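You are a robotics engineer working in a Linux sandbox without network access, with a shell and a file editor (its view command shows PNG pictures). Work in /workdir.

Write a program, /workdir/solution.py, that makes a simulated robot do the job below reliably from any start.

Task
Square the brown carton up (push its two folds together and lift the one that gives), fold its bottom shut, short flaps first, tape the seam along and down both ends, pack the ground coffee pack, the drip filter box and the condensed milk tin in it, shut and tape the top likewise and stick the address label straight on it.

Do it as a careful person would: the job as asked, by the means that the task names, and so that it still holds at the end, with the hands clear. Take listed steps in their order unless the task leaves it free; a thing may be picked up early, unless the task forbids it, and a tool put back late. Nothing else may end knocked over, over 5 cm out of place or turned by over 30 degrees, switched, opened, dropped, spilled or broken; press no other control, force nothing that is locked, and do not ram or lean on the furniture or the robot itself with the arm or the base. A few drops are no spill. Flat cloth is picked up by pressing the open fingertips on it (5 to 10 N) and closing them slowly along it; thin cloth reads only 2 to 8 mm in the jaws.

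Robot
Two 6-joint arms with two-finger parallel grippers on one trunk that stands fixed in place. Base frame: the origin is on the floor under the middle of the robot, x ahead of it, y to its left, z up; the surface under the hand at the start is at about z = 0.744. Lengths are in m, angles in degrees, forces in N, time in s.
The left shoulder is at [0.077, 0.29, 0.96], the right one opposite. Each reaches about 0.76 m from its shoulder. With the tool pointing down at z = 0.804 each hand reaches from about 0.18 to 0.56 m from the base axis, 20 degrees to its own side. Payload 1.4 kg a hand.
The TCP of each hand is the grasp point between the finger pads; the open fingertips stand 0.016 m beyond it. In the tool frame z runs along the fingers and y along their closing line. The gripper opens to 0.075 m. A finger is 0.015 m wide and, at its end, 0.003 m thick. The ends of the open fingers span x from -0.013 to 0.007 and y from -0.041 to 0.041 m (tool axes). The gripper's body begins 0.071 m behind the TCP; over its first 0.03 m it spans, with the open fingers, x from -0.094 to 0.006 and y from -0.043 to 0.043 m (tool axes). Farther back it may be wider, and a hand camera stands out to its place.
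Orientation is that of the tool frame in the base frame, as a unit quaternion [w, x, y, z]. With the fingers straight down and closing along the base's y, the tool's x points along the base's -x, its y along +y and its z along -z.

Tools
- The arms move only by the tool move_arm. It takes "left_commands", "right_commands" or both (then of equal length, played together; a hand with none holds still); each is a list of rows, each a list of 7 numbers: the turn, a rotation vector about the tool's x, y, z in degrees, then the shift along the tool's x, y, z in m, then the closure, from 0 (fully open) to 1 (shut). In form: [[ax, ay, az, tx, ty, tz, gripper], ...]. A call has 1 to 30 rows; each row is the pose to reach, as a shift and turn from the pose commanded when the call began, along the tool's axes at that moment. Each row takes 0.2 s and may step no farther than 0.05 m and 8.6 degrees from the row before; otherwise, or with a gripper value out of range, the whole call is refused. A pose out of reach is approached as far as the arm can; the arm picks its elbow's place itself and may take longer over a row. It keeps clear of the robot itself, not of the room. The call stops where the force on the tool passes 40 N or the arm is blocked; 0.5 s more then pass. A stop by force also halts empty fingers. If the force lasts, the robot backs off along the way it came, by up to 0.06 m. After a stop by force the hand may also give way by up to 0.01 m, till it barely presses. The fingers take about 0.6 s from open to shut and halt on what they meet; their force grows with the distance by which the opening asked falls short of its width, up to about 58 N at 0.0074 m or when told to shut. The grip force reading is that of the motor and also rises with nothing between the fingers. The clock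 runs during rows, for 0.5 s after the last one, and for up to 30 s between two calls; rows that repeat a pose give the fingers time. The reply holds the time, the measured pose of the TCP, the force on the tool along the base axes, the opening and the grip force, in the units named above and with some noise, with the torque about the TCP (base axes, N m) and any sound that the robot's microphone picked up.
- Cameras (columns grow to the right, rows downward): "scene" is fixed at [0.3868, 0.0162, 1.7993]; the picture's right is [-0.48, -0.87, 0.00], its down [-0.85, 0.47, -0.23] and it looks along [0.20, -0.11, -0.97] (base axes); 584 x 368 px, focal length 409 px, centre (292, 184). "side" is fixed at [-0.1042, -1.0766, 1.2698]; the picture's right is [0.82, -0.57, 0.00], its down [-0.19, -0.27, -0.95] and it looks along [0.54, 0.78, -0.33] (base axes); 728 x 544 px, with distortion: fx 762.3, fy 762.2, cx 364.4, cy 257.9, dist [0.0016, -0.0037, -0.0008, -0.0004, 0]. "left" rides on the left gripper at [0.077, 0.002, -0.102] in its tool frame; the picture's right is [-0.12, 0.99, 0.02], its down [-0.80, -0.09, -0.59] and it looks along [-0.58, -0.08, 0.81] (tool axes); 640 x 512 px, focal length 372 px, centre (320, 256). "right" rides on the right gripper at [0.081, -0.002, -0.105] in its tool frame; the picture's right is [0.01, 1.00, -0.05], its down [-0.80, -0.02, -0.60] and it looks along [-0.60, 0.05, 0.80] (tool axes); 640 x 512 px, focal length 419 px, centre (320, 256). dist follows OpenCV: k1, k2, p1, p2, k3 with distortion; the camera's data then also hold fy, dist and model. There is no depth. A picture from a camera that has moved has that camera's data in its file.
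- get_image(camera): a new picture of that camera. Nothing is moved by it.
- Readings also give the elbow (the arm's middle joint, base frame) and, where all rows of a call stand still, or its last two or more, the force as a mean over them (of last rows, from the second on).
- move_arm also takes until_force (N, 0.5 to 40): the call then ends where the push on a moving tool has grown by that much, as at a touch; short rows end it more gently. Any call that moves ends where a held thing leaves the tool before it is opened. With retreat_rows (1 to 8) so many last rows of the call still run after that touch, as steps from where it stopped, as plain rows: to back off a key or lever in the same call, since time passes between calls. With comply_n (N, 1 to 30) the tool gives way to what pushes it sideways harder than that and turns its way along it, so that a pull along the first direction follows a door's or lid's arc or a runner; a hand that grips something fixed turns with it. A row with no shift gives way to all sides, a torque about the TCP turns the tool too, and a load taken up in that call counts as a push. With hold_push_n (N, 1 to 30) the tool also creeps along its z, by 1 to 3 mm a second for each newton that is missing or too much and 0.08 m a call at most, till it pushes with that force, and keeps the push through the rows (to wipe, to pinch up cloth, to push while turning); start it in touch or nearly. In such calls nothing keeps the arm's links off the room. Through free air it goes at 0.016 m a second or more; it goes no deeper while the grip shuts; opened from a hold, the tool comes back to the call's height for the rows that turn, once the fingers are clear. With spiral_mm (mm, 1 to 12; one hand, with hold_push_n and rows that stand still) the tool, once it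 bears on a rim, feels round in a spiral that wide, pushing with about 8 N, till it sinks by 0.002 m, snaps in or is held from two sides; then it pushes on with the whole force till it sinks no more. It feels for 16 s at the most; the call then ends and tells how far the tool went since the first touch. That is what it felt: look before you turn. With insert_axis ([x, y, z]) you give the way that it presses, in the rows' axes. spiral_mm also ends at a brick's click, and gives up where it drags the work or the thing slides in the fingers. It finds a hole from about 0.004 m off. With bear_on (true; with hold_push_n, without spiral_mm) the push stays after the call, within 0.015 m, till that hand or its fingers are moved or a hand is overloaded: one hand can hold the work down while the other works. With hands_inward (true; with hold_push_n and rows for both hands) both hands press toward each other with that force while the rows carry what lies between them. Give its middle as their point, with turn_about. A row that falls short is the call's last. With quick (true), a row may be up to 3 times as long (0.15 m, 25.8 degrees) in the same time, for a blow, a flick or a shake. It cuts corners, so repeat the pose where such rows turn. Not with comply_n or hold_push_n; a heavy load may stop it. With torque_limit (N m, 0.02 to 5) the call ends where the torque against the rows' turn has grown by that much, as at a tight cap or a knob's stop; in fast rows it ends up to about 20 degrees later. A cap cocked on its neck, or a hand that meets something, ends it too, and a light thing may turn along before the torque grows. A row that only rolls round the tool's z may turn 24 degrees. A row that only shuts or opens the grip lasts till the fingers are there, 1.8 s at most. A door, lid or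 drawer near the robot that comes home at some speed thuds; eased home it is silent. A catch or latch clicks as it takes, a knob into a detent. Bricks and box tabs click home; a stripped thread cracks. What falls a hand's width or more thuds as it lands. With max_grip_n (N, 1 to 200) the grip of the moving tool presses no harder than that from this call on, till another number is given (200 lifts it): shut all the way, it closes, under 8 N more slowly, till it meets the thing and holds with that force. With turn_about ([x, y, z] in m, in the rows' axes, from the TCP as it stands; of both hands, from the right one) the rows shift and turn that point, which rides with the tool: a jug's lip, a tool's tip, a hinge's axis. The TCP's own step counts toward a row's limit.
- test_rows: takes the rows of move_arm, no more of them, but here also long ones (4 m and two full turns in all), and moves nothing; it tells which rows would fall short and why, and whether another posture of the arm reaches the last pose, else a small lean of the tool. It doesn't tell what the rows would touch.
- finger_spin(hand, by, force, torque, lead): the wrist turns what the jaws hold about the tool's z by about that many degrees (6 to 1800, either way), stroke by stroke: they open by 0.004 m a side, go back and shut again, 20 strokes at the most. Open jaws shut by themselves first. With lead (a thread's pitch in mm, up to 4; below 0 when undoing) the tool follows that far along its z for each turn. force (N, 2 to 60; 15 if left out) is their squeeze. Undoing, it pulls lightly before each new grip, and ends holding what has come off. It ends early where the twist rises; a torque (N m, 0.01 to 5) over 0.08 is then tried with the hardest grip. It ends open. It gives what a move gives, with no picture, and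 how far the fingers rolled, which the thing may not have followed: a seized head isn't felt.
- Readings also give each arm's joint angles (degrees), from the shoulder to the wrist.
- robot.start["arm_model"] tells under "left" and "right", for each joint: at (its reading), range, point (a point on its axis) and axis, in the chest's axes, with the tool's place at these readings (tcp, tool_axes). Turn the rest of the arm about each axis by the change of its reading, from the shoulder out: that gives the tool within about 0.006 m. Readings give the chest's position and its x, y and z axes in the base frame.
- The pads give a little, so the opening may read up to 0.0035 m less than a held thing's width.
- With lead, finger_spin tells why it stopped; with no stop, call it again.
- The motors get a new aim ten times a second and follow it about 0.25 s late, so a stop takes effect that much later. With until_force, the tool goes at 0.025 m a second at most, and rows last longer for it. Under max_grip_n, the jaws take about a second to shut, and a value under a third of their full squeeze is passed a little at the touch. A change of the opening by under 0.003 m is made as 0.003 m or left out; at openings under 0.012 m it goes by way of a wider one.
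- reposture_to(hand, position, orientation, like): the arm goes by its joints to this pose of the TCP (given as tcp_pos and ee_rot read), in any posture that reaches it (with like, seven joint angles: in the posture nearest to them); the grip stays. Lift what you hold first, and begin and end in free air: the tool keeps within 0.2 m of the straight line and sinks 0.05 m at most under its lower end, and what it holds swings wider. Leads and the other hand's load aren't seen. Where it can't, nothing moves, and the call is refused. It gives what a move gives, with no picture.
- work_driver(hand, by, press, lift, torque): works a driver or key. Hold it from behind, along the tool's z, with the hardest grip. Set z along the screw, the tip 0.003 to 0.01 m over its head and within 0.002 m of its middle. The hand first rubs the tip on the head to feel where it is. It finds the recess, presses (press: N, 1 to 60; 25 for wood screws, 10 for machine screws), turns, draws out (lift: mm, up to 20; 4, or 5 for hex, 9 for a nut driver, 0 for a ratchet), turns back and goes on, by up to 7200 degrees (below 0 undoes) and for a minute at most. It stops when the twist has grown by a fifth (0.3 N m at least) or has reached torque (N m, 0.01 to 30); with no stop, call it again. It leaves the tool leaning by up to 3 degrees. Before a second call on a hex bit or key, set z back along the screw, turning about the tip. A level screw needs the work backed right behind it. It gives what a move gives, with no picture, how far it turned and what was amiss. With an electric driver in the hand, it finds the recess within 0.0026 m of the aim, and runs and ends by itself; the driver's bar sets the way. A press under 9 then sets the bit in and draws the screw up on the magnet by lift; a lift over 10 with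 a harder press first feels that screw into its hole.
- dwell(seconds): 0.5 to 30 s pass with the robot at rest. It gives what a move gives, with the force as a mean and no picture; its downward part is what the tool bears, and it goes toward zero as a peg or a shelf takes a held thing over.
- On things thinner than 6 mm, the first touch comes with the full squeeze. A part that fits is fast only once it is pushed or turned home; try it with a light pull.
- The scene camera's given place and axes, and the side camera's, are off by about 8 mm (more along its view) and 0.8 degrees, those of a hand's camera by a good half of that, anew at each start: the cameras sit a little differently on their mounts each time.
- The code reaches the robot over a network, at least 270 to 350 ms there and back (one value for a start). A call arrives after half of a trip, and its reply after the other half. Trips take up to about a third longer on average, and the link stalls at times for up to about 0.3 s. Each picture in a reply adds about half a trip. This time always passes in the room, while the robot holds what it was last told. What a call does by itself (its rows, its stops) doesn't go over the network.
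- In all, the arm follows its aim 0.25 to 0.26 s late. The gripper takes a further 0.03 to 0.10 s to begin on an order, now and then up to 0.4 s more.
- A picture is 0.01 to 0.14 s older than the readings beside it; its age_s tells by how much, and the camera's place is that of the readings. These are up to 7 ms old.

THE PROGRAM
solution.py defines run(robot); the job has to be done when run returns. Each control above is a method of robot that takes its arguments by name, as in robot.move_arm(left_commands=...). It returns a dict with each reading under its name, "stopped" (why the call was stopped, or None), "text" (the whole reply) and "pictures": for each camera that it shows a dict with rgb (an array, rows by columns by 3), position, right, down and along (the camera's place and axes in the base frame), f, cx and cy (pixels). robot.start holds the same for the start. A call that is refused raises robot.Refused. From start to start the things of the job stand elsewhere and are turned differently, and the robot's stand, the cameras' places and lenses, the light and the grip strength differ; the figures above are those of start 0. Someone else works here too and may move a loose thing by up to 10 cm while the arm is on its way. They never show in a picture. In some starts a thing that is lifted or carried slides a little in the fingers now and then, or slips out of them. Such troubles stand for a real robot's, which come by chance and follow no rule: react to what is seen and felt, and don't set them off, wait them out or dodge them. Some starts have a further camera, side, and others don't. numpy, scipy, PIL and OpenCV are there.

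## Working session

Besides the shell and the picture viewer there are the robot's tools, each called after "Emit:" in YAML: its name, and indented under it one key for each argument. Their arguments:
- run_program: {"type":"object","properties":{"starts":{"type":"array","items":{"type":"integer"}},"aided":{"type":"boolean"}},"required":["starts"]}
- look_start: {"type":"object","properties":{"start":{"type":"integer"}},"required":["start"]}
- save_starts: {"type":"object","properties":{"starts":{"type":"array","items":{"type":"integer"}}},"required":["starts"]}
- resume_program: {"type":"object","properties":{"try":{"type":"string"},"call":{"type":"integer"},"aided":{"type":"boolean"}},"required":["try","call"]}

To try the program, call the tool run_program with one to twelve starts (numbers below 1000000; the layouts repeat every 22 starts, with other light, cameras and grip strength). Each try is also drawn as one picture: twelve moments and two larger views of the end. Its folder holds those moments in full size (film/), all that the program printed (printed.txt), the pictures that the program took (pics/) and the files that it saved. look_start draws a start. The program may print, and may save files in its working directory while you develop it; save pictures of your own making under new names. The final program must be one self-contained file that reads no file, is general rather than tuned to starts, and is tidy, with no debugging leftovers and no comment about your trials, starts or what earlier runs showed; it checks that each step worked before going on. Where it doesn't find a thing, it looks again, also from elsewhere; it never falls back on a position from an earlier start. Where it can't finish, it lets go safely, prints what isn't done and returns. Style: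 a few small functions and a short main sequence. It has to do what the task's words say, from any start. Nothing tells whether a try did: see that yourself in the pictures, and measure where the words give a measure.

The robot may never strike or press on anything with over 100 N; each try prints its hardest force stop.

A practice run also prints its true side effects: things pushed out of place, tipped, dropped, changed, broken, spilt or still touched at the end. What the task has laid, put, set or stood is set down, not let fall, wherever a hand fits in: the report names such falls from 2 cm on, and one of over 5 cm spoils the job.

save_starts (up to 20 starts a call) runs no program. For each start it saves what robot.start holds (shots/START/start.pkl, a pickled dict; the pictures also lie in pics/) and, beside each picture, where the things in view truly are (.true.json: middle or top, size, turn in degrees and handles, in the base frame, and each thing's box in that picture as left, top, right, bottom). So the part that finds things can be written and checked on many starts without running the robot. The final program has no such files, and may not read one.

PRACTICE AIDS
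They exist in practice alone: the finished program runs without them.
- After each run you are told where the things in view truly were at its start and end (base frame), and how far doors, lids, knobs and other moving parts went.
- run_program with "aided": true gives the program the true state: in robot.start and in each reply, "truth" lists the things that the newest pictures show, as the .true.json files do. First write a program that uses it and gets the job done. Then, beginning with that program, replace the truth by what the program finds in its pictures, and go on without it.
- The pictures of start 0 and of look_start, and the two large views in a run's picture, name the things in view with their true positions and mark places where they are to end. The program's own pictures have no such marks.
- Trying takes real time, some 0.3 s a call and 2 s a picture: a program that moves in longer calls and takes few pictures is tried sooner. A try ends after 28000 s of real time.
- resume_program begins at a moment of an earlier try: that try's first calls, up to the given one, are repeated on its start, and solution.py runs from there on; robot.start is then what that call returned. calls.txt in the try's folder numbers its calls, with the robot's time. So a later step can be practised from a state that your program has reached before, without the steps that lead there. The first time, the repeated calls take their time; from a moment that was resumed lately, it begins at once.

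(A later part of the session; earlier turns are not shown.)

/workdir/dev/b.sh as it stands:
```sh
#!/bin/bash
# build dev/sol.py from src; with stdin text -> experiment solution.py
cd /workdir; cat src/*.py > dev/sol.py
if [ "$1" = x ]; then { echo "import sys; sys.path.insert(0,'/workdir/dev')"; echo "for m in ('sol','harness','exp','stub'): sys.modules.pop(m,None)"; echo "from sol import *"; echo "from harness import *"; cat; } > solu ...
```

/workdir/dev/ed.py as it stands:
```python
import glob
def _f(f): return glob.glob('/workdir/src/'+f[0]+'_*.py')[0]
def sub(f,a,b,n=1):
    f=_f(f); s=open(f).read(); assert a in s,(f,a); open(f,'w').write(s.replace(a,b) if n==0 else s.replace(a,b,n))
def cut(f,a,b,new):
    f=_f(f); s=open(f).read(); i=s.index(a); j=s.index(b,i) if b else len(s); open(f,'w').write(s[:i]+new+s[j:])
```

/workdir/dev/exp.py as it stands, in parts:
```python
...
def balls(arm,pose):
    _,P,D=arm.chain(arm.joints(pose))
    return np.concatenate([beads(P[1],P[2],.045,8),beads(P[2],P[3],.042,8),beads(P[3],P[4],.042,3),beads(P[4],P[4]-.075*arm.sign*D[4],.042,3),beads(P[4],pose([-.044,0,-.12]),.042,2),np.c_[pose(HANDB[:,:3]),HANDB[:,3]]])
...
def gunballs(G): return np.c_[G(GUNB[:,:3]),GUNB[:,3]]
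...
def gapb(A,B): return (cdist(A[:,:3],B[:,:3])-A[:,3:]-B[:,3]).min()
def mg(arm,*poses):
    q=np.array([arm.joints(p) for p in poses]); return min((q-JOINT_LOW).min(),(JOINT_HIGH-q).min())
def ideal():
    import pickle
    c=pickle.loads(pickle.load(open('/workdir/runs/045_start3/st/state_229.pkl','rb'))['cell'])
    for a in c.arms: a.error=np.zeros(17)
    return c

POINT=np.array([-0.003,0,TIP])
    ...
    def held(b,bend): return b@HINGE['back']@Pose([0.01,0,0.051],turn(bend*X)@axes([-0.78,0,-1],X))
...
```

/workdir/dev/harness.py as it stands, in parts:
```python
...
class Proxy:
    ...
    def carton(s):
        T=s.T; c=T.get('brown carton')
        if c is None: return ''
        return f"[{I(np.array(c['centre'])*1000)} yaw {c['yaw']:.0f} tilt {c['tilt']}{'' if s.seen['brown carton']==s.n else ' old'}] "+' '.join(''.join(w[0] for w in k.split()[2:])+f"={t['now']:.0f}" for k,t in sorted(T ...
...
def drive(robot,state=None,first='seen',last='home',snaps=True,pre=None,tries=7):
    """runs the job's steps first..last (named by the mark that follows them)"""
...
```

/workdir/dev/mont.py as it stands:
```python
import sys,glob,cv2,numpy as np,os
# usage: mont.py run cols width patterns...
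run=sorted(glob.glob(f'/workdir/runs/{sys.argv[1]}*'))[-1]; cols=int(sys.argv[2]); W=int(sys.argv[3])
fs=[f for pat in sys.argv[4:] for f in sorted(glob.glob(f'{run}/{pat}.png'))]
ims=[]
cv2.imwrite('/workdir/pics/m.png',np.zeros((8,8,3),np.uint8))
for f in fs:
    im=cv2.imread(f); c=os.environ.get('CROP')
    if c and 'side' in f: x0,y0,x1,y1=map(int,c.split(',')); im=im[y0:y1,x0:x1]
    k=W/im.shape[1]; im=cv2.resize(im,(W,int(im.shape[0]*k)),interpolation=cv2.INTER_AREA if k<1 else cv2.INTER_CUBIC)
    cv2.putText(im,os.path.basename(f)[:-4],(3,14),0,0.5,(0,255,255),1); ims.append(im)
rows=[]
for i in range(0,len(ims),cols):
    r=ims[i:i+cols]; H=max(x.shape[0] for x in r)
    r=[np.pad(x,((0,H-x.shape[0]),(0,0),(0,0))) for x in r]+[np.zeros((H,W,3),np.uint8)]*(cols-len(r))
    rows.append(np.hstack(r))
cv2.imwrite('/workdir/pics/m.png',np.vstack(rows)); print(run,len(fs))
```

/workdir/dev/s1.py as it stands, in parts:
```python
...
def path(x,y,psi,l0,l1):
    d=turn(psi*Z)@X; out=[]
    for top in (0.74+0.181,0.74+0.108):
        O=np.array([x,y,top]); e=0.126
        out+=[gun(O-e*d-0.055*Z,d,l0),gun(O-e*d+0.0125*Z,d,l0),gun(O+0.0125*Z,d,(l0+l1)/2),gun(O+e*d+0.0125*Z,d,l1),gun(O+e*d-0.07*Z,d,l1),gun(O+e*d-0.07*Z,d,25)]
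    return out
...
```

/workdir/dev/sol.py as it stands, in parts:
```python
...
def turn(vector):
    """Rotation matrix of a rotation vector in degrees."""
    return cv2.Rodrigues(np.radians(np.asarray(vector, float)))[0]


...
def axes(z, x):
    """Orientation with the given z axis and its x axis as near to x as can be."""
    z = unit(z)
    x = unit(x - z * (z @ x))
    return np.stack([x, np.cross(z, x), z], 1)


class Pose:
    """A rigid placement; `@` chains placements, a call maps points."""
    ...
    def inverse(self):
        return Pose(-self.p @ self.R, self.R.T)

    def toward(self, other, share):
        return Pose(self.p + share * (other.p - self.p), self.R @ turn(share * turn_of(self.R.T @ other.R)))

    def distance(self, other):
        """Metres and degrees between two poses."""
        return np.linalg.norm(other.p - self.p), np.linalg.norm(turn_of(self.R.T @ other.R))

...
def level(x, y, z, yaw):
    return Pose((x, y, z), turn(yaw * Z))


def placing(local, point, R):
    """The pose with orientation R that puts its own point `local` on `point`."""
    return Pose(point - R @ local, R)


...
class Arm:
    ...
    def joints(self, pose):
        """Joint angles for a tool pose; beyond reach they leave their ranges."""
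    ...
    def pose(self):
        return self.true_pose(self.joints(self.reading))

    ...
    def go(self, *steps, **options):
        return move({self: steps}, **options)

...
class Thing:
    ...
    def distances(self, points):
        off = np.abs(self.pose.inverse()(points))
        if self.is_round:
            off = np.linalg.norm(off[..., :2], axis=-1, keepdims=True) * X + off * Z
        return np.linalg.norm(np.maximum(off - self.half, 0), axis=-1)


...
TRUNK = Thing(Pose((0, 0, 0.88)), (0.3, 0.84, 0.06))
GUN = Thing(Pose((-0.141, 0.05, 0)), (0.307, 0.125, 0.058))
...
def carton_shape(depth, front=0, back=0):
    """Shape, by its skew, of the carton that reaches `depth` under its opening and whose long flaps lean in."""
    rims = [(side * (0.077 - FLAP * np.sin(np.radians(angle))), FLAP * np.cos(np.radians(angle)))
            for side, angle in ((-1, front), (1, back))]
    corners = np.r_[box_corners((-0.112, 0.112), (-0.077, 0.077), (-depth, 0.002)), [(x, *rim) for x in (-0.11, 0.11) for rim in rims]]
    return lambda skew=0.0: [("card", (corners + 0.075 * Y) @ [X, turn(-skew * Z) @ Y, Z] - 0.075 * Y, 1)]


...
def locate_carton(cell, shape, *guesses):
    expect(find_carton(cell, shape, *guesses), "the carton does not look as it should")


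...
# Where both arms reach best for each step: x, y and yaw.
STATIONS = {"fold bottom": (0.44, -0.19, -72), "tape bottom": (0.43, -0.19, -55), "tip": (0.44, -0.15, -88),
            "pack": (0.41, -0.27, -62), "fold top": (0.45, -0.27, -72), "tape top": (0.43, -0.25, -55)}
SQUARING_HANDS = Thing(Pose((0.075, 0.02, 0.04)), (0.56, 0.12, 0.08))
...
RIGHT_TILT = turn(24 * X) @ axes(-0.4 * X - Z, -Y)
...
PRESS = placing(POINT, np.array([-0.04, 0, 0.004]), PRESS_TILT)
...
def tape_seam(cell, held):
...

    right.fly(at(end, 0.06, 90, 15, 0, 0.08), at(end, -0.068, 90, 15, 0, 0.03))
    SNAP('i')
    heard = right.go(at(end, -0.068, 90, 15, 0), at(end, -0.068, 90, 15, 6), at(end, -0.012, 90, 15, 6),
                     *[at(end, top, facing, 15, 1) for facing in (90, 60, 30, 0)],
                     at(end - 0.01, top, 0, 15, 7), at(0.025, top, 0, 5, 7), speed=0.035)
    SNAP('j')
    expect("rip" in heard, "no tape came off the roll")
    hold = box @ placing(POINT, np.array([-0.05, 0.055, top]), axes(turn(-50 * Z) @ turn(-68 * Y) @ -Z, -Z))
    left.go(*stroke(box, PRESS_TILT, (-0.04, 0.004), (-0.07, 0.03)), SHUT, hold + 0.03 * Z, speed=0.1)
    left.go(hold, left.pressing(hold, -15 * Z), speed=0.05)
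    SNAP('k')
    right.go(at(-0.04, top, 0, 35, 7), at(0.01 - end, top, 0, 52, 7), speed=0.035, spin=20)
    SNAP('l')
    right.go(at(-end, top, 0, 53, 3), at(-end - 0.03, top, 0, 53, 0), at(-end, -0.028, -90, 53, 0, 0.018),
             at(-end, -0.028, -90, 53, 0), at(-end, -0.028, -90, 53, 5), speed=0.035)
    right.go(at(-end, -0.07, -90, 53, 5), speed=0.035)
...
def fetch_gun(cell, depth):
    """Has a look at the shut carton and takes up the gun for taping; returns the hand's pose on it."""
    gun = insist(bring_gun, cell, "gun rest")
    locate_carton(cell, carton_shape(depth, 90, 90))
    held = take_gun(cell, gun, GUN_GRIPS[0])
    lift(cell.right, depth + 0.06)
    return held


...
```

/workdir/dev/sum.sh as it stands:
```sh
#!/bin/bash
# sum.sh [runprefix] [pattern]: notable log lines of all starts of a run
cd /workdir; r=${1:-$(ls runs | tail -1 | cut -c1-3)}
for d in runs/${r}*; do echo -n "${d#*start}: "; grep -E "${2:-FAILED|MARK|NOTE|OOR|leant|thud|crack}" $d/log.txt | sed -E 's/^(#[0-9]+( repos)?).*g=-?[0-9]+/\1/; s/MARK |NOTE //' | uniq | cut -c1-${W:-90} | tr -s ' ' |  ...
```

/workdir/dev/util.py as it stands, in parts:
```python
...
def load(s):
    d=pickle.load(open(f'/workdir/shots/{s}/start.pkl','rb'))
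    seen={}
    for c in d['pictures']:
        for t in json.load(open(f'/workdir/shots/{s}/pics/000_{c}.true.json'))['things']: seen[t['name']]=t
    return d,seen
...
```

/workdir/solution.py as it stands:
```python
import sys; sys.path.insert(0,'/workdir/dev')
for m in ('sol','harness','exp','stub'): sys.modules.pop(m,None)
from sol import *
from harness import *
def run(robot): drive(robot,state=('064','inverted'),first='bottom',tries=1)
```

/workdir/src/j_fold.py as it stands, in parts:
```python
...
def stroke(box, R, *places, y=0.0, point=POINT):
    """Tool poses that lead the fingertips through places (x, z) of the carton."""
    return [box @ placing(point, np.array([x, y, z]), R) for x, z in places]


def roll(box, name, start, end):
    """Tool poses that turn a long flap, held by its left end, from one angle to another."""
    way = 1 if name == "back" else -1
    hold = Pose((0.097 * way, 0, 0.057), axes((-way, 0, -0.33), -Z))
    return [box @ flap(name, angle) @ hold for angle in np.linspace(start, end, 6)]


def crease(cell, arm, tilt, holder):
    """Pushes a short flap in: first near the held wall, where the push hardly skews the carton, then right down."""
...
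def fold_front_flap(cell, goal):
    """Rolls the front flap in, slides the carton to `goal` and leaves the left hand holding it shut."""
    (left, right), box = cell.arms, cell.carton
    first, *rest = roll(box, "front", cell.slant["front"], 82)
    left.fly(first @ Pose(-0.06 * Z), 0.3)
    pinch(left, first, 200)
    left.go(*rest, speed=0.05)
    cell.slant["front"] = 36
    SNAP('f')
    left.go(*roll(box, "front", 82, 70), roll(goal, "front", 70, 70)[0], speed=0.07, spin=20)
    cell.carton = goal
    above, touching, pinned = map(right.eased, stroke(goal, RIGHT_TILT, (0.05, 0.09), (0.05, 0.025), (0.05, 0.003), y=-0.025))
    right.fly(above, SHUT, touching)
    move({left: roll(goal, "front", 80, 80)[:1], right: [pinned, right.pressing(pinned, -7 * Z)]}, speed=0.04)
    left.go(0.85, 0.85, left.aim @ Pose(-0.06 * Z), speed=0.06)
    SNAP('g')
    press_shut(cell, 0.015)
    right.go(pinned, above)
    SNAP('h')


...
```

```bash
cd /workdir; cut -c1-170 runs/068*/log.txt | grep -v repos | sed -n '7,110p'; cd dev;  python3 tr.py 068 '*_[Acd]'
```

```text
#162 l 347,-148,978 d=-3,6,-5/3 F=0,2,3 g=3 | r 415,-279,974 d=4,-1,1/1 F=4,-4,5 g=0
   A [373,-217,871 yaw -71 tilt 90] ftf=1 lw=89 rbf=44
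#164 l 349,-146,977 d=2,1,0/1 F=2,-2,8 g=3 | r 433,-326,991 d=0,-1,-1/0 F=-5,3,-2 g=0
#165 l 350,-149,978 d=3,-1,0/1 F=4,-5,6 g=3 | r 442,-261,933 d=-3,9,4/3 F=0,2,5 g=0
   A [373,-220,872 yaw -71 tilt 90] lw=87
#167 r 468,-286,1044 d=7,-2,0/2 F=-4,0,-2 g=0
#168 l 350,-45,1027 d=-1,1,-3/1 F=3,-3,2 g=0
#169 r 380,-244,1025 d=-1,-1,-1/1 F=4,-1,2 g=52
#170 r 382,-244,976 d=1,0,-1/0 F=-5,-1,0 g=3
#171 l 376,-115,973 d=1,4,3/1 F=-5,8,5 g=0 | r 380,-243,976 d=3,-6,-3/2 F=-2,-1,1 g=3
   A [374,-219,871 yaw -72 tilt 90] bbf=-3 ftf=1 lbf=34 lw=84 rbf=46
#173 l 363,-79,986 d=-1,-1,-1/0 F=3,-4,0 g=0 | r 382,-245,976 d=1,-1,-1/1 F=-3,0,1 g=3
#174 l 422,-124,943 d=17,-19,27/8 F=-1,1,11 g=0 | r 384,-246,976 d=3,-3,-1/2 F=-3,-2,1 g=3
   A [377,-221,871 yaw -74 tilt 90] bbf=-2 btf=4 lbf=72 lw=87 rbf=46
#176 r 381,-244,1031 d=0,0,-1/0 F=0,0,-1 g=75
#177 r 443,-219,1030 d=0,0,0/0 F=-5,0,-3 g=75
#178 r 427,-186,922 d=-7,6,2/3 F=-1,2,4 g=74
   c [378,-224,871 yaw -72 tilt 90] bbf=-1 btf=2 lbf=93 lw=88 rbf=87
#180 l 468,-21,992 d=-2,3,-6/2 F=1,0,2 g=52
#181 l 489,-79,979 d=2,0,1/1 F=-1,2,1 g=3
#182 l 458,-86,969 d=7,4,5/5 F=2,0,4 g=3
   d [399,-231,875 yaw -67 tilt 89] bbf=38 btf=1 ftf=-3 lbf=91 lw=88 rbf=88
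#184 r 402,-259,1038 d=3,-1,-1/1 F=0,1,-2 g=75
#185 r 209,-349,1113 d=0,1,0/0 F=0,1,2 g=75
#186 l 434,-96,938 d=0,0,8/2 F=0,-1,3 g=3
   e [387,-230,875 yaw -71 tilt 86] bbf=78 btf=1 ftf=2 lbf=89 lw=89 rbf=89
#188 l 451,-91,963 d=0,-1,-1/1 F=1,-1,-2 g=38
#189 l 422,-40,977 d=0,0,-1/0 F=1,-2,0 g=38
#190 l 326,-73,999 d=-1,-2,1/1 F=2,-2,0 g=52
#191 l 347,-125,979 d=3,-1,0/1 F=-1,2,1 g=3
#192 l 401,-107,932 d=3,0,2/3 F=-3,2,3 g=3
   f [383,-235,875 yaw -72 tilt 91] bbf=32 fbf=79 ftf=1 lbf=89 rbf=89
#194 l 357,-124,943 d=0,-1,1/1 F=2,-2,0 g=3
#195 r 432,-255,960 d=-2,0,1/0 F=0,-1,2 g=0
#196 l 361,-121,930 d=2,0,-1/2 F=0,-1,0 g=3 | r 435,-254,940 d=2,6,11/3 F=1,-4,23 g=0
#197 l 341,-64,932 d=-1,0,-3/1 F=2,-2,-3 g=11
   g [372,-237,871 yaw -55 tilt 90] bbf=32
#199 l 416,-142,1016 d=4,-3,4/2 F=-3,5,-2 g=75
#201 l 413,-149,946 d=13,-2,10/4 F=5,-2,6 g=75
#202 l 409,-146,929 d=31,-28,35/12 F=0,2,23 g=75
#203 r 437,-254,1023 d=3,1,-1/1 F=1,0,-1 g=0
   h [371,-239,871 yaw -55 tilt 90] bbf=84 ftf=3 lw=88
MARK shut_bottom 204
#205 r 221,-363,1081 d=-1,0,0/1 F=1,-1,2 g=75
  SEEN red ta 550,-505 40  q=0.89 err -1,1/1 old
#208 r 243,-236,1085 d=-1,2,-1/1 F=1,-1,2 g=75
  SEEN carton 435,-190 -59 -1 q=0.94 err 0,6,3/-4 [368,-241,871 yaw -55 tilt 90] bbf=88 btf=-1 ftf=6 lw=88
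#211 r 502,-568,869 d=-1,0,0/0 F=-5,6,-2 g=75
#212 r 502,-568,809 d=-1,-1,-1/0 F=0,1,2 g=75
  CLOSE 4,3 1 q=0.65
#214 r 518,-552,768 d=-1,-1,0/0 F=-5,3,4 g=75
#215 r 519,-552,765 d=0,-1,-2/1 F=3,-4,4 g=22
#216 r 521,-551,1013 d=2,1,7/1 F=6,-6,-1 g=22
#217 l 412,-146,929 d=26,-29,35/11 F=-3,2,19 g=75
#218 r 504,-299,1054 d=-5,1,-2/1 F=5,-1,-4 g=22
   i [371,-239,871 yaw -55 tilt 90] btf=2 lw=87
      roller 156,1,-64 axis 0,-57,0 lean 16 gun err 3,1,9
#221 r 481,-262,1131 d=1,-1,7/1 F=4,-1,-2 g=22 heard: rip, rip
#222 r 458,-224,1129 d=6,-1,15/4 F=4,-1,1 g=22 heard: rip
   j [371,-239,871 yaw -55 tilt 90] btf=2 lw=87
      roller 26,-13,5 axis -1,-57,2 lean 5 gun err 5,1,10
#224 l 462,-103,958 d=1,1,1/0 F=-6,2,-1 g=0 heard: rip
#225 l 459,-107,925 d=1,-21,43/13 F=-2,1,19 g=0
   k [370,-239,871 yaw -55 tilt 90] btf=2 lw=87
      roller 24,-13,5 axis -1,-57,2 lean 4 gun err 5,1,10
#227 r 354,-51,1103 d=5,-5,15/4 F=-1,-1,3 g=22 heard: rip, rip, rip, rip, rip
#228 r 324,2,1087 d=13,-25,16/3 F=0,-2,-1 g=22 right OOR: row 10 (row 10: the arm would meet the other arm; short by 0.005 m and 1.0 degrees) heard: rip
  NOTE STOPPED shut_and_tape a pose was out of reach
#229 r 324,2,1089 d=0,0,3/1 F=0,1,-5 g=22
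#230 r 538,-483,968 d=2,10,-11/4 F=-7,4,-7 g=22 heard: snap
#231 r 521,-541,963 d=2,11,-15/4 F=-6,6,-6 g=22
#233 r 527,-551,806 d=8,1,13/3 F=-4,3,0 g=22
#234 r 527,-551,781 d=8,1,14/2 F=-1,2,2 g=22
#235 r 508,-566,929 d=2,-4,0/1 F=1,-1,0 g=75
#236 r 490,-571,1091 d=-1,1,0/1 F=1,-1,-1 g=75
#237 l 471,-50,1023 d=0,-1,-1/0 F=0,0,-2 g=75
FAILED a pose was out of reach
MARK end 237
gauge -3,6,-2
163_A_side box off -3,2,0 -1,44,-1,0
    l -53,-76,47 {'f': (1, 0)}
    r 73,-46,40 {'f': (2, 1), 'r': (0, 0)}
166_A_side box off -1,1,0 0,90,-1,0
    l -54,-73,47 {'f': (-2, 1), 'l': (11, 0)}
    r 62,-13,-1 {'r': (-1, 1)}
172_A_side box off -3,0,0 -1,46,-3,34
    l -77,-40,42 {'l': (-2, 0)}
    r 33,-75,38 {'f': (0, 1), 'r': (1, 0)}
175_A_side box off 2,2,0 -1,46,-2,72
    l -60,-3,13 {'l': (-2, 0)}
    r 34,-74,38 {'f': (-1, 1), 'r': (0, 0)}
179_c_side box off 0,0,0 -1,87,-1,93
    l -71,-4,-1 {'l': (-2, 0)}
    r -56,-12,3 16,-2,-27 {'f': (3, 4), 'r': (-7, 1), 'l': (4, 0)}
183_d_side box off 7,18,0 -1,88,38,91
    l -87,38,46 {'b': (0, 0)}
    r -65,-28,1 8,-26,-29 {'f': (-2, 2), 'r': (-3, 1), 'b': (11, 2), 'l': (1, 0)}
```

```bash
cd /workdir; CROP=130,20,620,430 python3 dev/mont.py 068 3 500 '*_e_side' '*_g_side' '*_h_side' '*_j_side' '*_k_side' '*_l_side'; ls runs/068*/film | head -20
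```

```text
/workdir/runs/068_start42 5
00_273s.png
01_276s.png
02_292s.png
03_326s.png
04_346s.png
05_365s.png
06_386s.png
07_392s.png
08_396s.png
09_447s.png
10_471s.png
11_474s.png
```

View /workdir/pics/m.png

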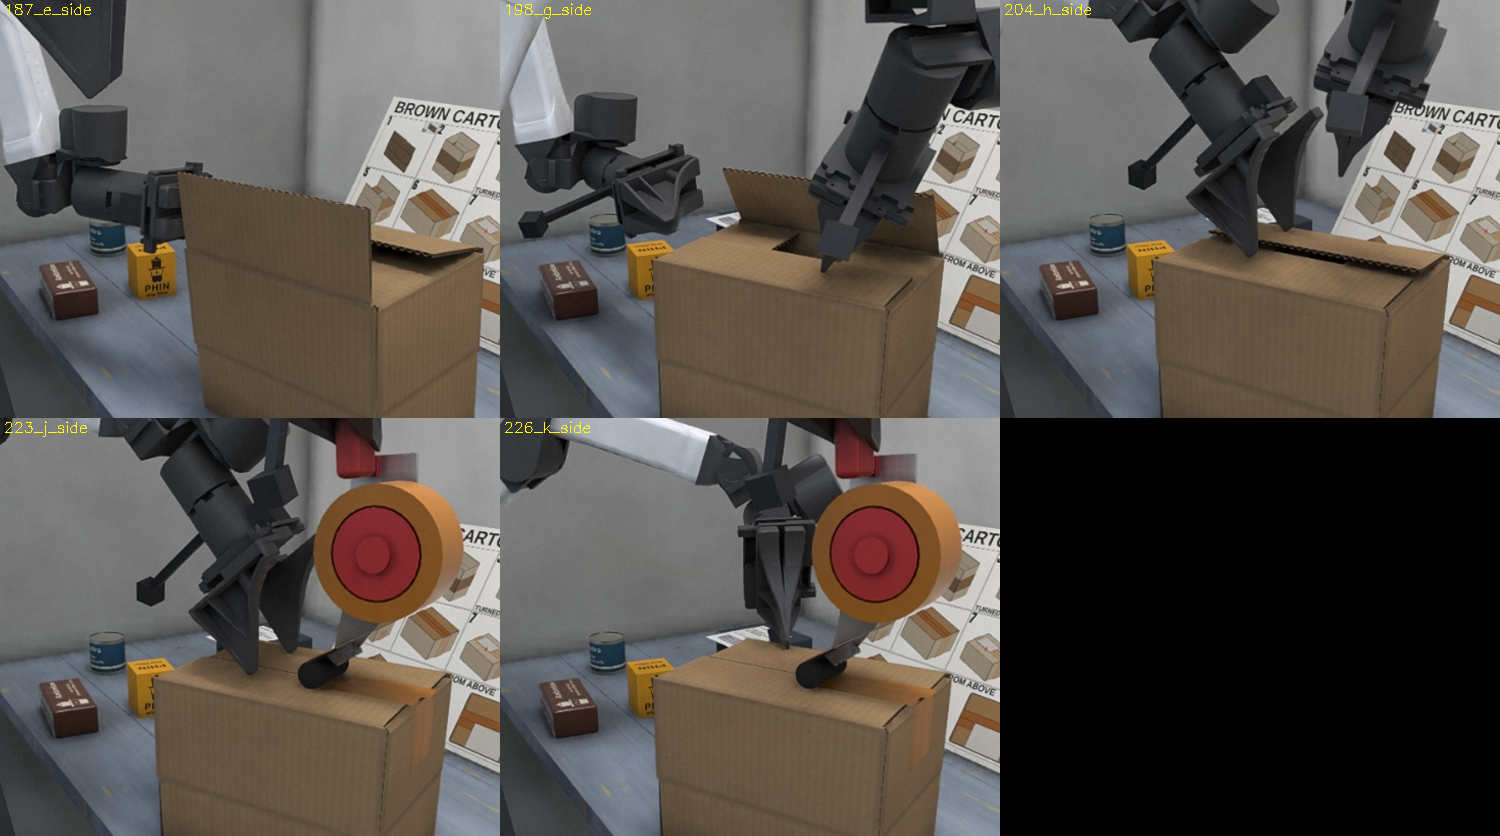

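```bash
cd /workdir/dev; cat > s23.py <<'E'
from tr import *
c=pickle.loads(pickle.load(open('/workdir/runs/068_start42/st/state_228.pkl','rb'))['cell']); L,R=c.arms
N=['up']*8+['fore']*8+['wr']*3+['mot']*3+['neck']*2+['cam','brk','body','f1','f2','tip']
def who(A,B):
    D=cdist(A[:,:3],B[:,:3])-A[:,3:]-B[:,3]; i,j=np.unravel_index(D.argmin(),D.shape); return round(1000*D.min()),N[i]+str(i),N[j]+str(j)
print(who(balls(L,L.reading),balls(R,R.reading)),who(balls(L,L.command),balls(R,R.reading)),L.joints(L.reading).round(),R.joints(R.reading).round())
c=ideal(); L,R=c.arms; held=GUN_GRIPS[0]; end,_,top=SHUT_BOX
def ev(box,az,tilt,hx,hy,held=held,lean=53):
    def at(x,z,facing,lean,force,off=0.):
        normal=turn(facing*Y)@Z; gun=Pose([x,0,z]+(ROLLER+off)*normal,turn(-lean*Y)@axes(-Y,-Z)); return box@gun
    G=[at(end,.06,90,15,0,.08),at(end,-.068,90,15,0),at(.025,top,0,5,7),at(-.04,top,0,35,7),at(.01-end,top,0,lean,7),at(-end-.03,top,0,lean,0),at(-end,-.028,-90,lean,0,.018),at(-end,-.07,-90,lean,5),at(-end,-.06,-90,35,0,.04),at(-end,.06,-90,25,0,.06)]
    hold=box@placing(POINT,np.array([hx,hy,top]),axes(turn(az*Z)@turn(-tilt*Y)@-Z,-Z))
    BL=balls(L,hold); w=[who(BL,balls(R,g@held)) for g in G[2:]]; k=int(np.argmin([x[0] for x in w]))
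    return w[k],k,'gun',round(1000*min(gapb(BL,gunballs(g)) for g in G[2:])),'mL',round(mg(L,hold)),L.joints(hold)[2].round(),'mR',[round(mg(R,g@held)) for g in G]
if __name__=='__main__':
  for yaw in (-59,-55,-50,-45):
    for az,tilt in ((-50,68),(-60,68),(-50,78),(-60,78)):
        print(yaw,az,tilt,*ev(level(.43,-.19,.923,yaw),az,tilt,-.05,.055),'| top',*ev(level(.43,-.25,.849,yaw),az,tilt,-.05,.055)[:7])
E
python3 s23.py
```

```text
(61, 'fore11', 'f127') (63, 'fore11', 'f127') [ 31.  58.  49.  45.  22. -54.] [ 69.  -7. 118.   4. 140. -30.]
-59 -50 68 (23, 'fore9', 'f127') 3 gun 1 mL 23 55.0 mR [51, 54, 64, 56, 29, 25, 25, 27, 37, 44] | top (46, 'fore10', 'f127') 3 gun 22 mL 26 49.0
-59 -60 68 (32, 'up7', 'f127') 5 gun 17 mL -14 4.0 mR [51, 54, 64, 56, 29, 25, 25, 27, 37, 44] | top (49, 'fore9', 'f127') 4 gun 32 mL -15 3.0
-59 -50 78 (31, 'up7', 'body26') 3 gun 8 mL 14 69.0 mR [51, 54, 64, 56, 29, 25, 25, 27, 37, 44] | top (54, 'fore10', 'f127') 3 gun 30 mL 18 63.0
-59 -60 78 (41, 'up7', 'f127') 5 gun 30 mL -12 6.0 mR [51, 54, 64, 56, 29, 25, 25, 27, 37, 44] | top (59, 'fore9', 'f127') 4 gun 34 mL -9 9.0
-55 -50 68 (43, 'fore10', 'f127') 3 gun 18 mL 26 68.0 mR [47, 56, 59, 55, 31, 27, 27, 29, 39, 47] | top (67, 'fore10', 'f127') 3 gun 28 mL 29 63.0
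-55 -60 68 (41, 'up7', 'f127') 4 gun 22 mL 13 31.0 mR [47, 56, 59, 55, 31, 27, 27, 29, 39, 47] | top (67, 'fore10', 'tip29') 3 gun 33 mL 6 24.0
-55 -50 78 (50, 'fore10', 'f127') 3 gun 26 mL 18 81.0 mR [47, 56, 59, 55, 31, 27, 27, 29, 39, 47] | top (73, 'fore12', 'tip29') 3 gun 34 mL 22 73.0
-55 -60 78 (52, 'up7', 'f127') 3 gun 25 mL 11 48.0 mR [47, 56, 59, 55, 31, 27, 27, 29, 39, 47] | top (76, 'fore9', 'f127') 3 gun 34 mL 14 47.0
-50 -50 68 (67, 'fore10', 'f127') 3 gun 28 mL 29 80.0 mR [44, 51, 53, 52, 34, 29, 29, 31, 42, 51] | top (85, 'fore12', 'tip29') 3 gun 28 mL 34 74.0
-50 -60 68 (69, 'fore9', 'f127') 3 gun 33 mL 23 59.0 mR [44, 51, 53, 52, 34, 29, 29, 31, 42, 51] | top (92, 'fore11', 'tip29') 3 gun 33 mL 26 54.0
-50 -50 78 (73, 'fore12', 'tip29') 3 gun 34 mL 22 91.0 mR [44, 51, 53, 52, 34, 29, 29, 31, 42, 51] | top (89, 'fore12', 'tip29') 3 gun 34 mL 27 83.0
-50 -60 78 (77, 'fore9', 'f127') 3 gun 34 mL 14 72.0 mR [44, 51, 53, 52, 34, 29, 29, 31, 42, 51] | top (98, 'fore11', 'tip29') 3 gun 34 mL 18 67.0
-45 -50 68 (85, 'fore12', 'tip29') 3 gun 28 mL 34 89.0 mR [38, 46, 48, 50, 38, 31, 31, 31, 40, 55] | top (99, 'body26', 'tip29') 1 gun 28 mL 38 83.0
-45 -60 68 (93, 'fore11', 'tip29') 3 gun 33 mL 26 74.0 mR [38, 46, 48, 50, 38, 31, 31, 31, 40, 55] | top (107, 'body26', 'tip29') 1 gun 33 mL 30 69.0
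-45 -50 78 (90, 'fore12', 'tip29') 3 gun 34 mL 28 99.0 mR [38, 46, 48, 50, 38, 31, 31, 31, 40, 55] | top (106, 'fore12', 'tip29') 3 gun 34 mL 33 90.0
-45 -60 78 (99, 'fore11', 'tip29') 3 gun 34 mL 18 86.0 mR [38, 46, 48, 50, 38, 31, 31, 31, 40, 55] | top (116, 'fore12', 'tip29') 3 gun 34 mL 23 78.0
```

```bash
cd /workdir/dev; cat > s24.py <<'E'
from s23 import *
c=pickle.loads(pickle.load(open('/workdir/runs/068_start42/st/state_228.pkl','rb'))['cell']); l,r=c.arms
for p in (l.reading,l.command):
    A,B=balls(l,p),gunballs(r.reading@c.held.inverse()); D=cdist(A[:,:3],B[:,:3])-A[:,3:]-B[:,3]; print((D.min(0)*1000).round(),D.argmin(0))
print(I(c.carton.inverse()((r.pose@c.held.inverse()).p)*1000))
from exp import flap
for yaw in (-55,-50,-45,-40):
  for b in (level(.43,-.19,.923,yaw),level(.43,-.21,.923,yaw),level(.43,-.25,.849,yaw),level(.39,-.19,.923,yaw)):
    P=roll(b,'front',70,80); q=L.joints(P[-1]@Pose(-.06*Z))
    print(yaw,b.p,round(mg(L,*P,P[-1]@Pose(-.06*Z))),q.round(),'trunk',round(1000*min((TRUNK.distances(B[:,:3])-B[:,3]).min() for B in [balls(L,P[-1]@Pose(-.06*Z))[8:]])),round(mg(L,b@PRESS)),round(mg(R,*stroke(b,RIGHT_TILT,(.05,.003),y=-.025))),ev(b,-55,68,-.05,.055)[3:6])
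E
python3 s24.py; grep -n "#228" -A1 ../runs/068*/calls.txt | head; sed -n '/228/p' ../runs/068*/calls.txt | cut -c1-300 | head -3
```

```text
(61, 'fore11', 'f127') (63, 'fore11', 'f127') [ 31.  58.  49.  45.  22. -54.] [ 69.  -7. 118.   4. 140. -30.]
[48. 51. 59. 68. 82. 28. 38. 44.] [10 11 11 12 12 26 27 29]
[52. 54. 59. 68. 79. 44. 46. 49.] [10 11 11 12 12 26 27 27]
-91,-4,9
-55 [ 0.43  -0.19   0.923] 13 [ 35.  31. 138. -75.  52.  78.] trunk 54 46 23 (20, 'mL', 23)
-55 [ 0.43  -0.21   0.923] 15 [ 38.  32. 135. -73.  55.  78.] trunk 54 38 20 (29, 'mL', 24)
-55 [ 0.43  -0.25   0.849] 5 [ 43.  51. 126. -83.  60.  79.] trunk 52 33 31 (32, 'mL', 26)
-55 [ 0.39  -0.19   0.923] 8 [ 39.  28. 146. -80.  57.  78.] trunk 16 56 26 (31, 'mL', 24)
-50 [ 0.43  -0.19   0.923] 10 [ 39.  29. 142. -78.  61.  79.] trunk 37 46 18 (32, 'mL', 26)
-50 [ 0.43  -0.21   0.923] 12 [ 42.  31. 138. -76.  64.  79.] trunk 37 37 16 (32, 'mL', 27)
-50 [ 0.43  -0.25   0.849] 2 [ 47.  51. 128. -86.  69.  79.] trunk 34 32 26 (32, 'mL', 29)
-50 [ 0.39  -0.19   0.923] 6 [ 44.  26. 149. -82.  66.  79.] trunk 2 55 22 (32, 'mL', 28)
-45 [ 0.43  -0.19   0.923] 9 [ 44.  28. 144. -79.  71.  79.] trunk 22 45 13 (32, 'mL', 30)
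-45 [ 0.43  -0.21   0.923] 11 [ 46.  30. 141. -77.  73.  80.] trunk 22 36 11 (32, 'mL', 31)
-45 [ 0.43  -0.25   0.849] 0 [ 51.  50. 130. -88.  78.  80.] trunk 18 30 22 (32, 'mL', 34)
-45 [ 0.39  -0.19   0.923] 4 [ 49.  26. 151. -84.  76.  80.] trunk -4 54 18 (32, 'mL', 32)
-40 [ 0.43  -0.19   0.923] 7 [ 49.  28. 146. -81.  81.  80.] trunk 10 43 9 (32, 'mL', 34)
-40 [ 0.43  -0.21   0.923] 10 [ 51.  29. 142. -78.  83.  80.] trunk 10 34 6 (32, 'mL', 36)
-40 [ 0.43  -0.25   0.849] 0 [ 55.  50. 131. -88.  87.  80.] trunk 4 27 17 (32, 'mL', 39)
-40 [ 0.39  -0.19   0.923] 4 [ 55.  25. 152. -84.  87.  80.] trunk -4 53 14 (32, 'mL', 37)
228 450.0 s move_arm
```

```bash
cd /workdir/dev; cat > s24.py <<'E'
from s23 import *
c=pickle.loads(pickle.load(open('/workdir/runs/068_start42/st/state_228.pkl','rb'))['cell']); l,r=c.arms
for p in (l.reading,l.command):
    A=balls(l,p); G=GUN.at(r.reading@c.held.inverse()); d=G.distances(A[:,:3])-A[:,3]; print(dict(zip([n+str(i) for i,n in enumerate(N)],(d*1000).round().astype(int).tolist())))
    print(I((np.linalg.norm(A[:,:3]-G.pose.p,axis=1)-A[:,3])*1000))
E
python3 s24.py; cd ..; python3 -c "
import cv2
im=cv2.imread('runs/068_start42/film/09_447s.png'); print(im.shape); cv2.imwrite('pics/m.png',im)"
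```

```text
(61, 'fore11', 'f127') (63, 'fore11', 'f127') [ 31.  58.  49.  45.  22. -54.] [ 69.  -7. 118.   4. 140. -30.]
{'up0': 278, 'up1': 243, 'up2': 208, 'up3': 174, 'up4': 139, 'up5': 105, 'up6': 72, 'up7': 43, 'fore8': 46, 'fore9': 25, 'fore10': 19, 'fore11': 30, 'fore12': 47, 'fore13': 63, 'fore14': 79, 'fore15': 95, 'wr16': 95, 'wr17': 104, 'wr18': 112, 'mot19': 112, 'mot20': 127, 'mot21': 141, 'neck22': 112, 'neck23': 78, 'cam24': 136, 'brk25': 132, 'body26': 44, 'f127': 33, 'f228': 30, 'tip29': 27}
407,374,341,310,280,252,227,204,207,181,157,138,124,118,119,128,128,133,144,144,161,184,144,120,224,200,101,119,147,169
{'up0': 278, 'up1': 243, 'up2': 208, 'up3': 173, 'up4': 139, 'up5': 105, 'up6': 71, 'up7': 41, 'fore8': 44, 'fore9': 25, 'fore10': 22, 'fore11': 32, 'fore12': 48, 'fore13': 64, 'fore14': 80, 'fore15': 96, 'wr16': 96, 'wr17': 103, 'wr18': 109, 'mot19': 109, 'mot20': 124, 'mot21': 140, 'neck22': 109, 'neck23': 79, 'cam24': 158, 'brk25': 142, 'body26': 48, 'f127': 40, 'f228': 41, 'tip29': 48}
407,373,341,309,278,250,223,200,203,176,153,134,120,114,117,127,127,132,146,146,162,183,146,130,242,215,118,144,178,202
(400, 640, 3)
```

View /workdir/pics/m.png

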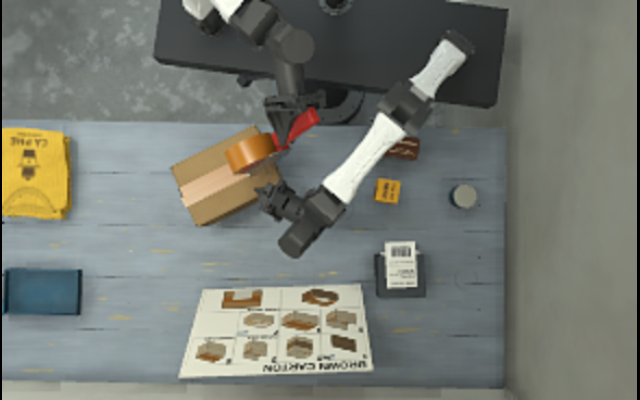

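```bash
cd /workdir/dev; cat > s25.py <<'E'
from tr import *
c=ideal(); L,R=c.arms; held=GUN_GRIPS[0]; end,_,top=SHUT_BOX
def ev(box,az,tilt,hx,hy,lean=53):
    def at(x,z,facing,lean,force,off=0.):
        normal=turn(facing*Y)@Z; gun=Pose([x,0,z]+(ROLLER+off)*normal,turn(-lean*Y)@axes(-Y,-Z)); return box@gun
    G=[at(.025,top,0,5,7),at(-.04,top,0,35,7),at(.01-end,top,0,lean,7),at(-end-.03,top,0,lean,0),at(-end,-.028,-90,lean,0,.018),at(-end,-.07,-90,lean,5),at(-end,-.06,-90,35,0,.04),at(-end,0,-90,30,0,.05),at(-end,.06,-90,25,0,.06)]
    hold=box@placing(POINT,np.array([hx,hy,top]),axes(turn(az*Z)@turn(-tilt*Y)@-Z,-Z))
    BL=balls(L,hold); D=np.array([GUN.at(g).distances(BL[:,:3])-BL[:,3] for g in G])
    return f"arm {D[:,:22].min()*1000:.0f}@{D[:,:22].min(1).argmin()} hand {D[:,22:].min()*1000:.0f} mL {mg(L,hold):.0f} reachx {(BL[:,0]+BL[:,3]).max():.2f}"
for yaw in (-55,-52,-48):
  for az,tilt in ((-50,68),(-58,68),(-50,78),(-58,78)):
    for hx in (-.05,-.08):
        print(yaw,az,tilt,hx,ev(level(.43,-.21,.923,yaw),az,tilt,hx,.055),'| top',ev(level(.43,-.25,.849,yaw),az,tilt,hx,.055))
print(ev(level(.435,-.19,.923,-59),-50,68,-.05,.055),ev(level(.43,-.19,.923,-55),-50,68,-.05,.055))
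E
python3 s25.py
```

```text
-55 -50 68 -0.05 arm 13@3 hand 22 mL 27 reachx 0.58 | top arm 35@3 hand 22 mL 29 reachx 0.57
-55 -50 68 -0.08 arm 22@3 hand 22 mL 26 reachx 0.56 | top arm 41@3 hand 22 mL 28 reachx 0.56
-55 -58 68 -0.05 arm 12@4 hand 22 mL 20 reachx 0.61 | top arm 27@3 hand 22 mL 20 reachx 0.60
-55 -58 68 -0.08 arm 17@3 hand 22 mL 22 reachx 0.59 | top arm 42@3 hand 22 mL 23 reachx 0.58
-55 -50 78 -0.05 arm 19@3 hand 22 mL 19 reachx 0.57 | top arm 41@3 hand 22 mL 22 reachx 0.56
-55 -50 78 -0.08 arm 27@3 hand 22 mL 18 reachx 0.55 | top arm 46@3 hand 22 mL 21 reachx 0.55
-55 -58 78 -0.05 arm 15@3 hand 23 mL 13 reachx 0.61 | top arm 39@3 hand 23 mL 15 reachx 0.60
-55 -58 78 -0.08 arm 27@3 hand 23 mL 12 reachx 0.59 | top arm 50@3 hand 23 mL 14 reachx 0.58
-52 -50 68 -0.05 arm 30@3 hand 22 mL 29 reachx 0.56 | top arm 50@3 hand 22 mL 32 reachx 0.56
-52 -50 68 -0.08 arm 36@3 hand 22 mL 28 reachx 0.54 | top arm 56@3 hand 22 mL 31 reachx 0.54
-52 -58 68 -0.05 arm 25@3 hand 22 mL 24 reachx 0.59 | top arm 51@3 hand 22 mL 26 reachx 0.59
-52 -58 68 -0.08 arm 38@3 hand 22 mL 23 reachx 0.57 | top arm 59@3 hand 22 mL 25 reachx 0.57
-52 -50 78 -0.05 arm 36@3 hand 22 mL 22 reachx 0.55 | top arm 57@3 hand 22 mL 25 reachx 0.55
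-52 -50 78 -0.08 arm 41@3 hand 22 mL 21 reachx 0.54 | top arm 60@3 hand 22 mL 24 reachx 0.53
-52 -58 78 -0.05 arm 35@3 hand 23 mL 15 reachx 0.59 | top arm 59@3 hand 23 mL 18 reachx 0.58
-52 -58 78 -0.08 arm 45@3 hand 23 mL 14 reachx 0.57 | top arm 66@3 hand 23 mL 17 reachx 0.56
-48 -50 68 -0.05 arm 53@3 hand 22 mL 33 reachx 0.54 | top arm 69@3 hand 22 mL 35 reachx 0.54
-48 -50 68 -0.08 arm 57@3 hand 22 mL 32 reachx 0.52 | top arm 72@3 hand 22 mL 35 reachx 0.52
-48 -58 68 -0.05 arm 54@3 hand 22 mL 26 reachx 0.57 | top arm 74@3 hand 22 mL 29 reachx 0.57
-48 -58 68 -0.08 arm 61@3 hand 22 mL 26 reachx 0.55 | top arm 78@3 hand 22 mL 28 reachx 0.55
-48 -50 78 -0.05 arm 59@3 hand 22 mL 26 reachx 0.53 | top arm 76@3 hand 22 mL 30 reachx 0.53
-48 -50 78 -0.08 arm 61@3 hand 22 mL 25 reachx 0.51 | top arm 79@3 hand 22 mL 29 reachx 0.51
-48 -58 78 -0.05 arm 61@3 hand 23 mL 19 reachx 0.56 | top arm 81@3 hand 23 mL 22 reachx 0.56
-48 -58 78 -0.08 arm 67@3 hand 23 mL 18 reachx 0.55 | top arm 85@3 hand 23 mL 21 reachx 0.54
arm -22@3 hand 22 mL 23 reachx 0.60 arm 6@3 hand 22 mL 26 reachx 0.58
```

```bash
cd /workdir
python3 - <<'E'
import sys; sys.path.insert(0,'dev')
from ed import *
sub('i','"tape bottom": (0.43, -0.19, -55)','"tape bottom": (0.43, -0.21, -49)')
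sub('i','"tape top": (0.43, -0.25, -55)','"tape top": (0.43, -0.25, -52)')
sub('j','left.go(0.85, 0.85, left.aim @ Pose(-0.06 * Z), speed=0.06)','left.go(0.85, 0.85, left.aim @ Pose(-0.048 * Z), speed=0.06)')
sub('k','np.array([-0.05, 0.055, top]), axes(turn(-50 * Z)','np.array([-0.06, 0.055, top]), axes(turn(-52 * Z)')
sub('k','''    locate_carton(cell, carton_shape(depth, 90, 90))
    held =''','''    placed = cell.carton
    locate_carton(cell, carton_shape(depth, 90, 90))
    if placed.distance(cell.carton)[0] < 0.015:
        cell.carton = placed.toward(cell.carton, 0.4)
    held =''')
E
dev/b.sh x <<'E'
def run(robot): drive(robot,state=('068_start42','189'),first='bottom',tries=1,snaps='hjlnotusvwx')
E
cat > dev/lg.sh <<'E'
#!/bin/bash
# lg.sh run [from-pattern] [n]: compact log
cd /workdir; awk -v p="${2:-.}" '$0~p{f=1} f' runs/$1*/log.txt | grep -v ' repos ' | grep -vE '^#[0-9]+ (l [12][0-9][0-9],[0-9]+,1[01][0-9][0-9] [^|]*\| )?r [12][0-9][0-9],-[0-9]+,1[01][0-9][0-9] [^ ]* [^ ]* g=75$' | sed 's/heard: //; s/; the comm.*//' | cut -c1-${W:-170} | head -${3:-90}
E
chmod +x dev/lg.sh
```

```text
(no output)
```

Emit:
resume_program:
  try: "068_start42"
  call: 189
  aided: true

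```text
start 42: the program ran to its end; ended at 464 s after 45 calls; force stops 0; side effects: none; picture: runs/069_start42/film.png
truly, at the start (base frame, m): brown carton middle [0.425, -0.043, 0.747], turned -68.0 degrees; ground coffee pack middle [0.29, 0.207, 0.765], turned 89.0 degrees; brown carton inside top [0.384, -0.059, 0.823], turned -68.0 degrees; drip filter box middle [0.411, 0.2, 0.779], turned 178.0 degrees; condensed milk tin middle [0.397, 0.399, 0.775], turned -83.0 degrees; address label middle [0.594, 0.256, 0.82], turned -80.0 degrees; brown carton left bottom flap middle [0.334, -0.042, 0.753], turned to 0.0 degrees (shut 90.0, open 0.0); brown carton front bottom flap middle [0.343, -0.076, 0.747], turned to 0.0 degrees (shut 90.0, open 0.0); brown carton left wall middle [0.412, -0.01, 0.753], turned to 2.0 degrees (shut 90.0, open 0.0); brown carton back bottom flap middle [0.398, -0.215, 0.756], turned to 0.0 degrees (shut 90.0, open 0.0); brown carton right bottom flap middle [0.415, -0.246, 0.749], turned to -0.0 degrees (shut 90.0, open 0.0); label feeder middle [0.62, 0.26, 0.782], turned -80.0 degrees; brown carton back wall middle [0.481, -0.182, 0.756], turned to 178.0 degrees (shut 90.0, open 0.0); brown carton left top flap middle [0.491, 0.021, 0.753], turned to 0.0 degrees (shut 90.0, open 0.0); brown carton front top flap middle [0.508, -0.01, 0.747], turned to 0.0 degrees (shut 90.0, open 0.0); brown carton right wall middle [0.494, -0.215, 0.749], turned to 2.0 degrees (shut 90.0, open 0.0)
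truly, at the end (base frame, m): brown carton middle [0.382, -0.236, 0.871], turned -58.0 degrees; ground coffee pack middle [0.29, 0.207, 0.765], turned 89.0 degrees; brown carton inside top [0.447, -0.196, 0.916], turned -58.0 degrees; drip filter box middle [0.411, 0.2, 0.779], turned 178.0 degrees; condensed milk tin middle [0.397, 0.399, 0.775], turned -83.0 degrees; address label middle [0.594, 0.256, 0.82], turned -80.0 degrees; brown carton left bottom flap middle [0.408, -0.137, 0.918], turned to 90.0 degrees (shut 90.0, open 0.0); brown carton back bottom flap middle [0.483, -0.181, 0.922], turned to 90.3 degrees (shut 90.0, open 0.0); brown carton left wall middle [0.39, -0.104, 0.871], turned to 87.4 degrees (shut 90.0, open 0.0); brown carton back wall middle [0.516, -0.161, 0.871], turned to 92.6 degrees (shut 90.0, open 0.0); brown carton front bottom flap middle [0.414, -0.216, 0.922], turned to 90.3 degrees (shut 90.0, open 0.0); brown carton right bottom flap middle [0.489, -0.26, 0.918], turned to 90.0 degrees (shut 90.0, open 0.0); red tape gun middle [0.358, -0.002, 0.832], turned 95.0 degrees; brown carton left top flap middle [0.39, -0.103, 0.787], turned to -0.1 degrees (shut 90.0, open 0.0); brown carton back top flap middle [0.515, -0.161, 0.783], turned to 1.7 degrees (shut 90.0, open 0.0); brown carton right wall middle [0.508, -0.293, 0.871], turned to 87.4 degrees (shut 90.0, open 0.0)
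truly, parts that move: brown carton left bottom flap turns from 90 (shut) to 0 (open) degrees: 0 at the start, 0 to 93.4 on the way, 90 at the end; brown carton front bottom flap turns from 90 (shut) to 0 (open) degrees: 0 at the start, -1 to 90.3 on the way, 90.3 at the end; brown carton left wall turns from 90 (shut) to 0 (open) degrees: 2 at the start, 2 to 89.6 on the way, 87.4 at the end; brown carton back bottom flap turns from 90 (shut) to 0 (open) degrees: 0 at the start, -2.7 to 90.3 on the way, 90.3 at the end; brown carton right bottom flap turns from 90 (shut) to 0 (open) degrees: -0 at the start, -0 to 90 on the way, 90 at the end; brown carton back wall turns from 90 (shut) to 0 (open) degrees: 178 at the start, 90.4 to 178 on the way, 92.6 at the end; brown carton left top flap turns from 90 (shut) to 0 (open) degrees: 0 at the start, -0.1 to 0 on the way, -0.1 at the end; brown carton front top flap turns from 90 (shut) to 0 (open) degrees: 0 at the start, -2.9 to 6.7 on the way, 2.3 at the end
FAILED a pose was out of reach
```

```bash
cd /workdir; dev/sum.sh; dev/lg.sh 069 . 75
```

```text
42: shut_bottom 206;#230 right OOR: row 12 (row 12: the arm would meet the other arm; short by 0.004 m and 0.0; STOPPED shut_and_tape a pose was out of reach;#232 right OOR: row 1 (row 1: the arm would meet the other arm; short by 0.025 m and 6.0 d;#233 heard: snap, thud;FAILED a pose was out of reach;end 234;
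  SEEN carton 460,-197 -69 3 q=0.84 err 1,1,3/1 [390,-231,871 yaw -70 tilt 90] bbf=37 ftf=1 lbf=84 lw=89 rbf=87
#194 l 333,-79,996 d=-2,0,-2/1 F=-1,0,3 g=52
#195 l 356,-133,979 d=1,-1,0/1 F=-2,4,-1 g=3
#196 l 410,-112,932 d=2,0,2/2 F=-3,2,2 g=3
#197 l 356,-123,942 d=-1,0,1/1 F=3,-3,0 g=3
#198 r 432,-256,958 d=-2,-1,-1/0 F=0,-1,1 g=0
#199 l 361,-120,930 d=2,1,-1/2 F=0,0,0 g=3 | r 435,-255,940 d=2,6,11/3 F=2,-4,24 g=0
#200 l 344,-76,932 d=-1,-1,-3/1 F=2,-2,-2 g=11
#201 l 414,-140,1015 d=1,-2,3/1 F=-4,6,-3 g=75
#203 l 411,-149,947 d=12,-2,10/4 F=3,-2,6 g=75
#204 l 407,-147,929 d=30,-29,35/12 F=-1,5,22 g=75
#205 r 437,-254,1024 d=3,1,0/1 F=0,0,-2 g=0
   h [369,-226,871 yaw -59 tilt 90] bbf=88 btf=-2 ftf=6 lw=87
MARK shut_bottom 206
  SEEN red ta 550,-505 40  q=0.89 err -1,1/1 old
  SEEN carton 439,-181 -63 0 q=0.94 err -1,7,3/-4 [368,-227,871 yaw -59 tilt 90] bbf=88 btf=-2 ftf=6 lw=88
#213 r 502,-568,871 d=-1,0,2/0 F=-3,4,0 g=75
#214 r 500,-568,809 d=-3,-1,-1/1 F=1,-1,1 g=75
#215 r 505,-568,811 d=0,-2,1/1 F=-5,6,1 g=75
#216 r 503,-566,809 d=-1,0,-1/1 F=2,-2,0 g=75
  CLOSE -2,0 0 q=0.66
#218 r 514,-555,769 d=0,-1,2/1 F=-1,0,3 g=75
#219 r 516,-556,767 d=1,-2,-1/1 F=-5,4,2 g=22
#220 r 518,-556,1013 d=4,-2,7/1 F=0,0,-5 g=22
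#221 l 412,-145,929 d=28,-32,35/12 F=-2,2,18 g=75
#222 r 503,-296,1052 d=-5,2,-2/2 F=4,-2,-3 g=22
#224 r 481,-259,1134 d=2,-1,11/3 F=3,-1,1 g=22 rip
#225 r 459,-222,1134 d=10,-2,22/6 F=4,-2,3 g=22 rip, rip
   j [373,-224,871 yaw -60 tilt 90] ftf=2 lw=87
      roller 34,-4,11 axis -1,-57,1 lean 6 gun err 5,1,4
#227 l 460,-93,958 d=6,-1,1/2 F=-6,2,-1 g=0
#228 l 451,-94,925 d=-3,-21,42/12 F=-2,1,20 g=0
#229 r 354,-50,1104 d=8,-6,18/5 F=0,-1,3 g=22 rip, rip, rip, rip
#230 r 314,14,1083 d=7,-14,14/6 F=0,-4,-1 g=22 right OOR: row 12 (row 12: the arm would meet the other arm; short by 0.004 m and 0.0 degrees) rip, rip
  NOTE STOPPED shut_and_tape a pose was out of reach
#231 r 315,13,1086 d=0,-1,3/0 F=1,-3,-11 g=22
#232 r 315,13,1086 d=-221,507,101/172 F=0,-2,-9 g=22 right OOR: row 1 (row 1: the arm would meet the other arm; short by 0.025 m and 6.0 degrees)
#233 r 270,1,1234 d=-3,-1,18/5 F=1,-4,-3 g=75 snap, thud
#234 l 468,-36,1025 d=2,0,-1/1 F=0,0,-2 g=75
FAILED a pose was out of reach
MARK end 234
```

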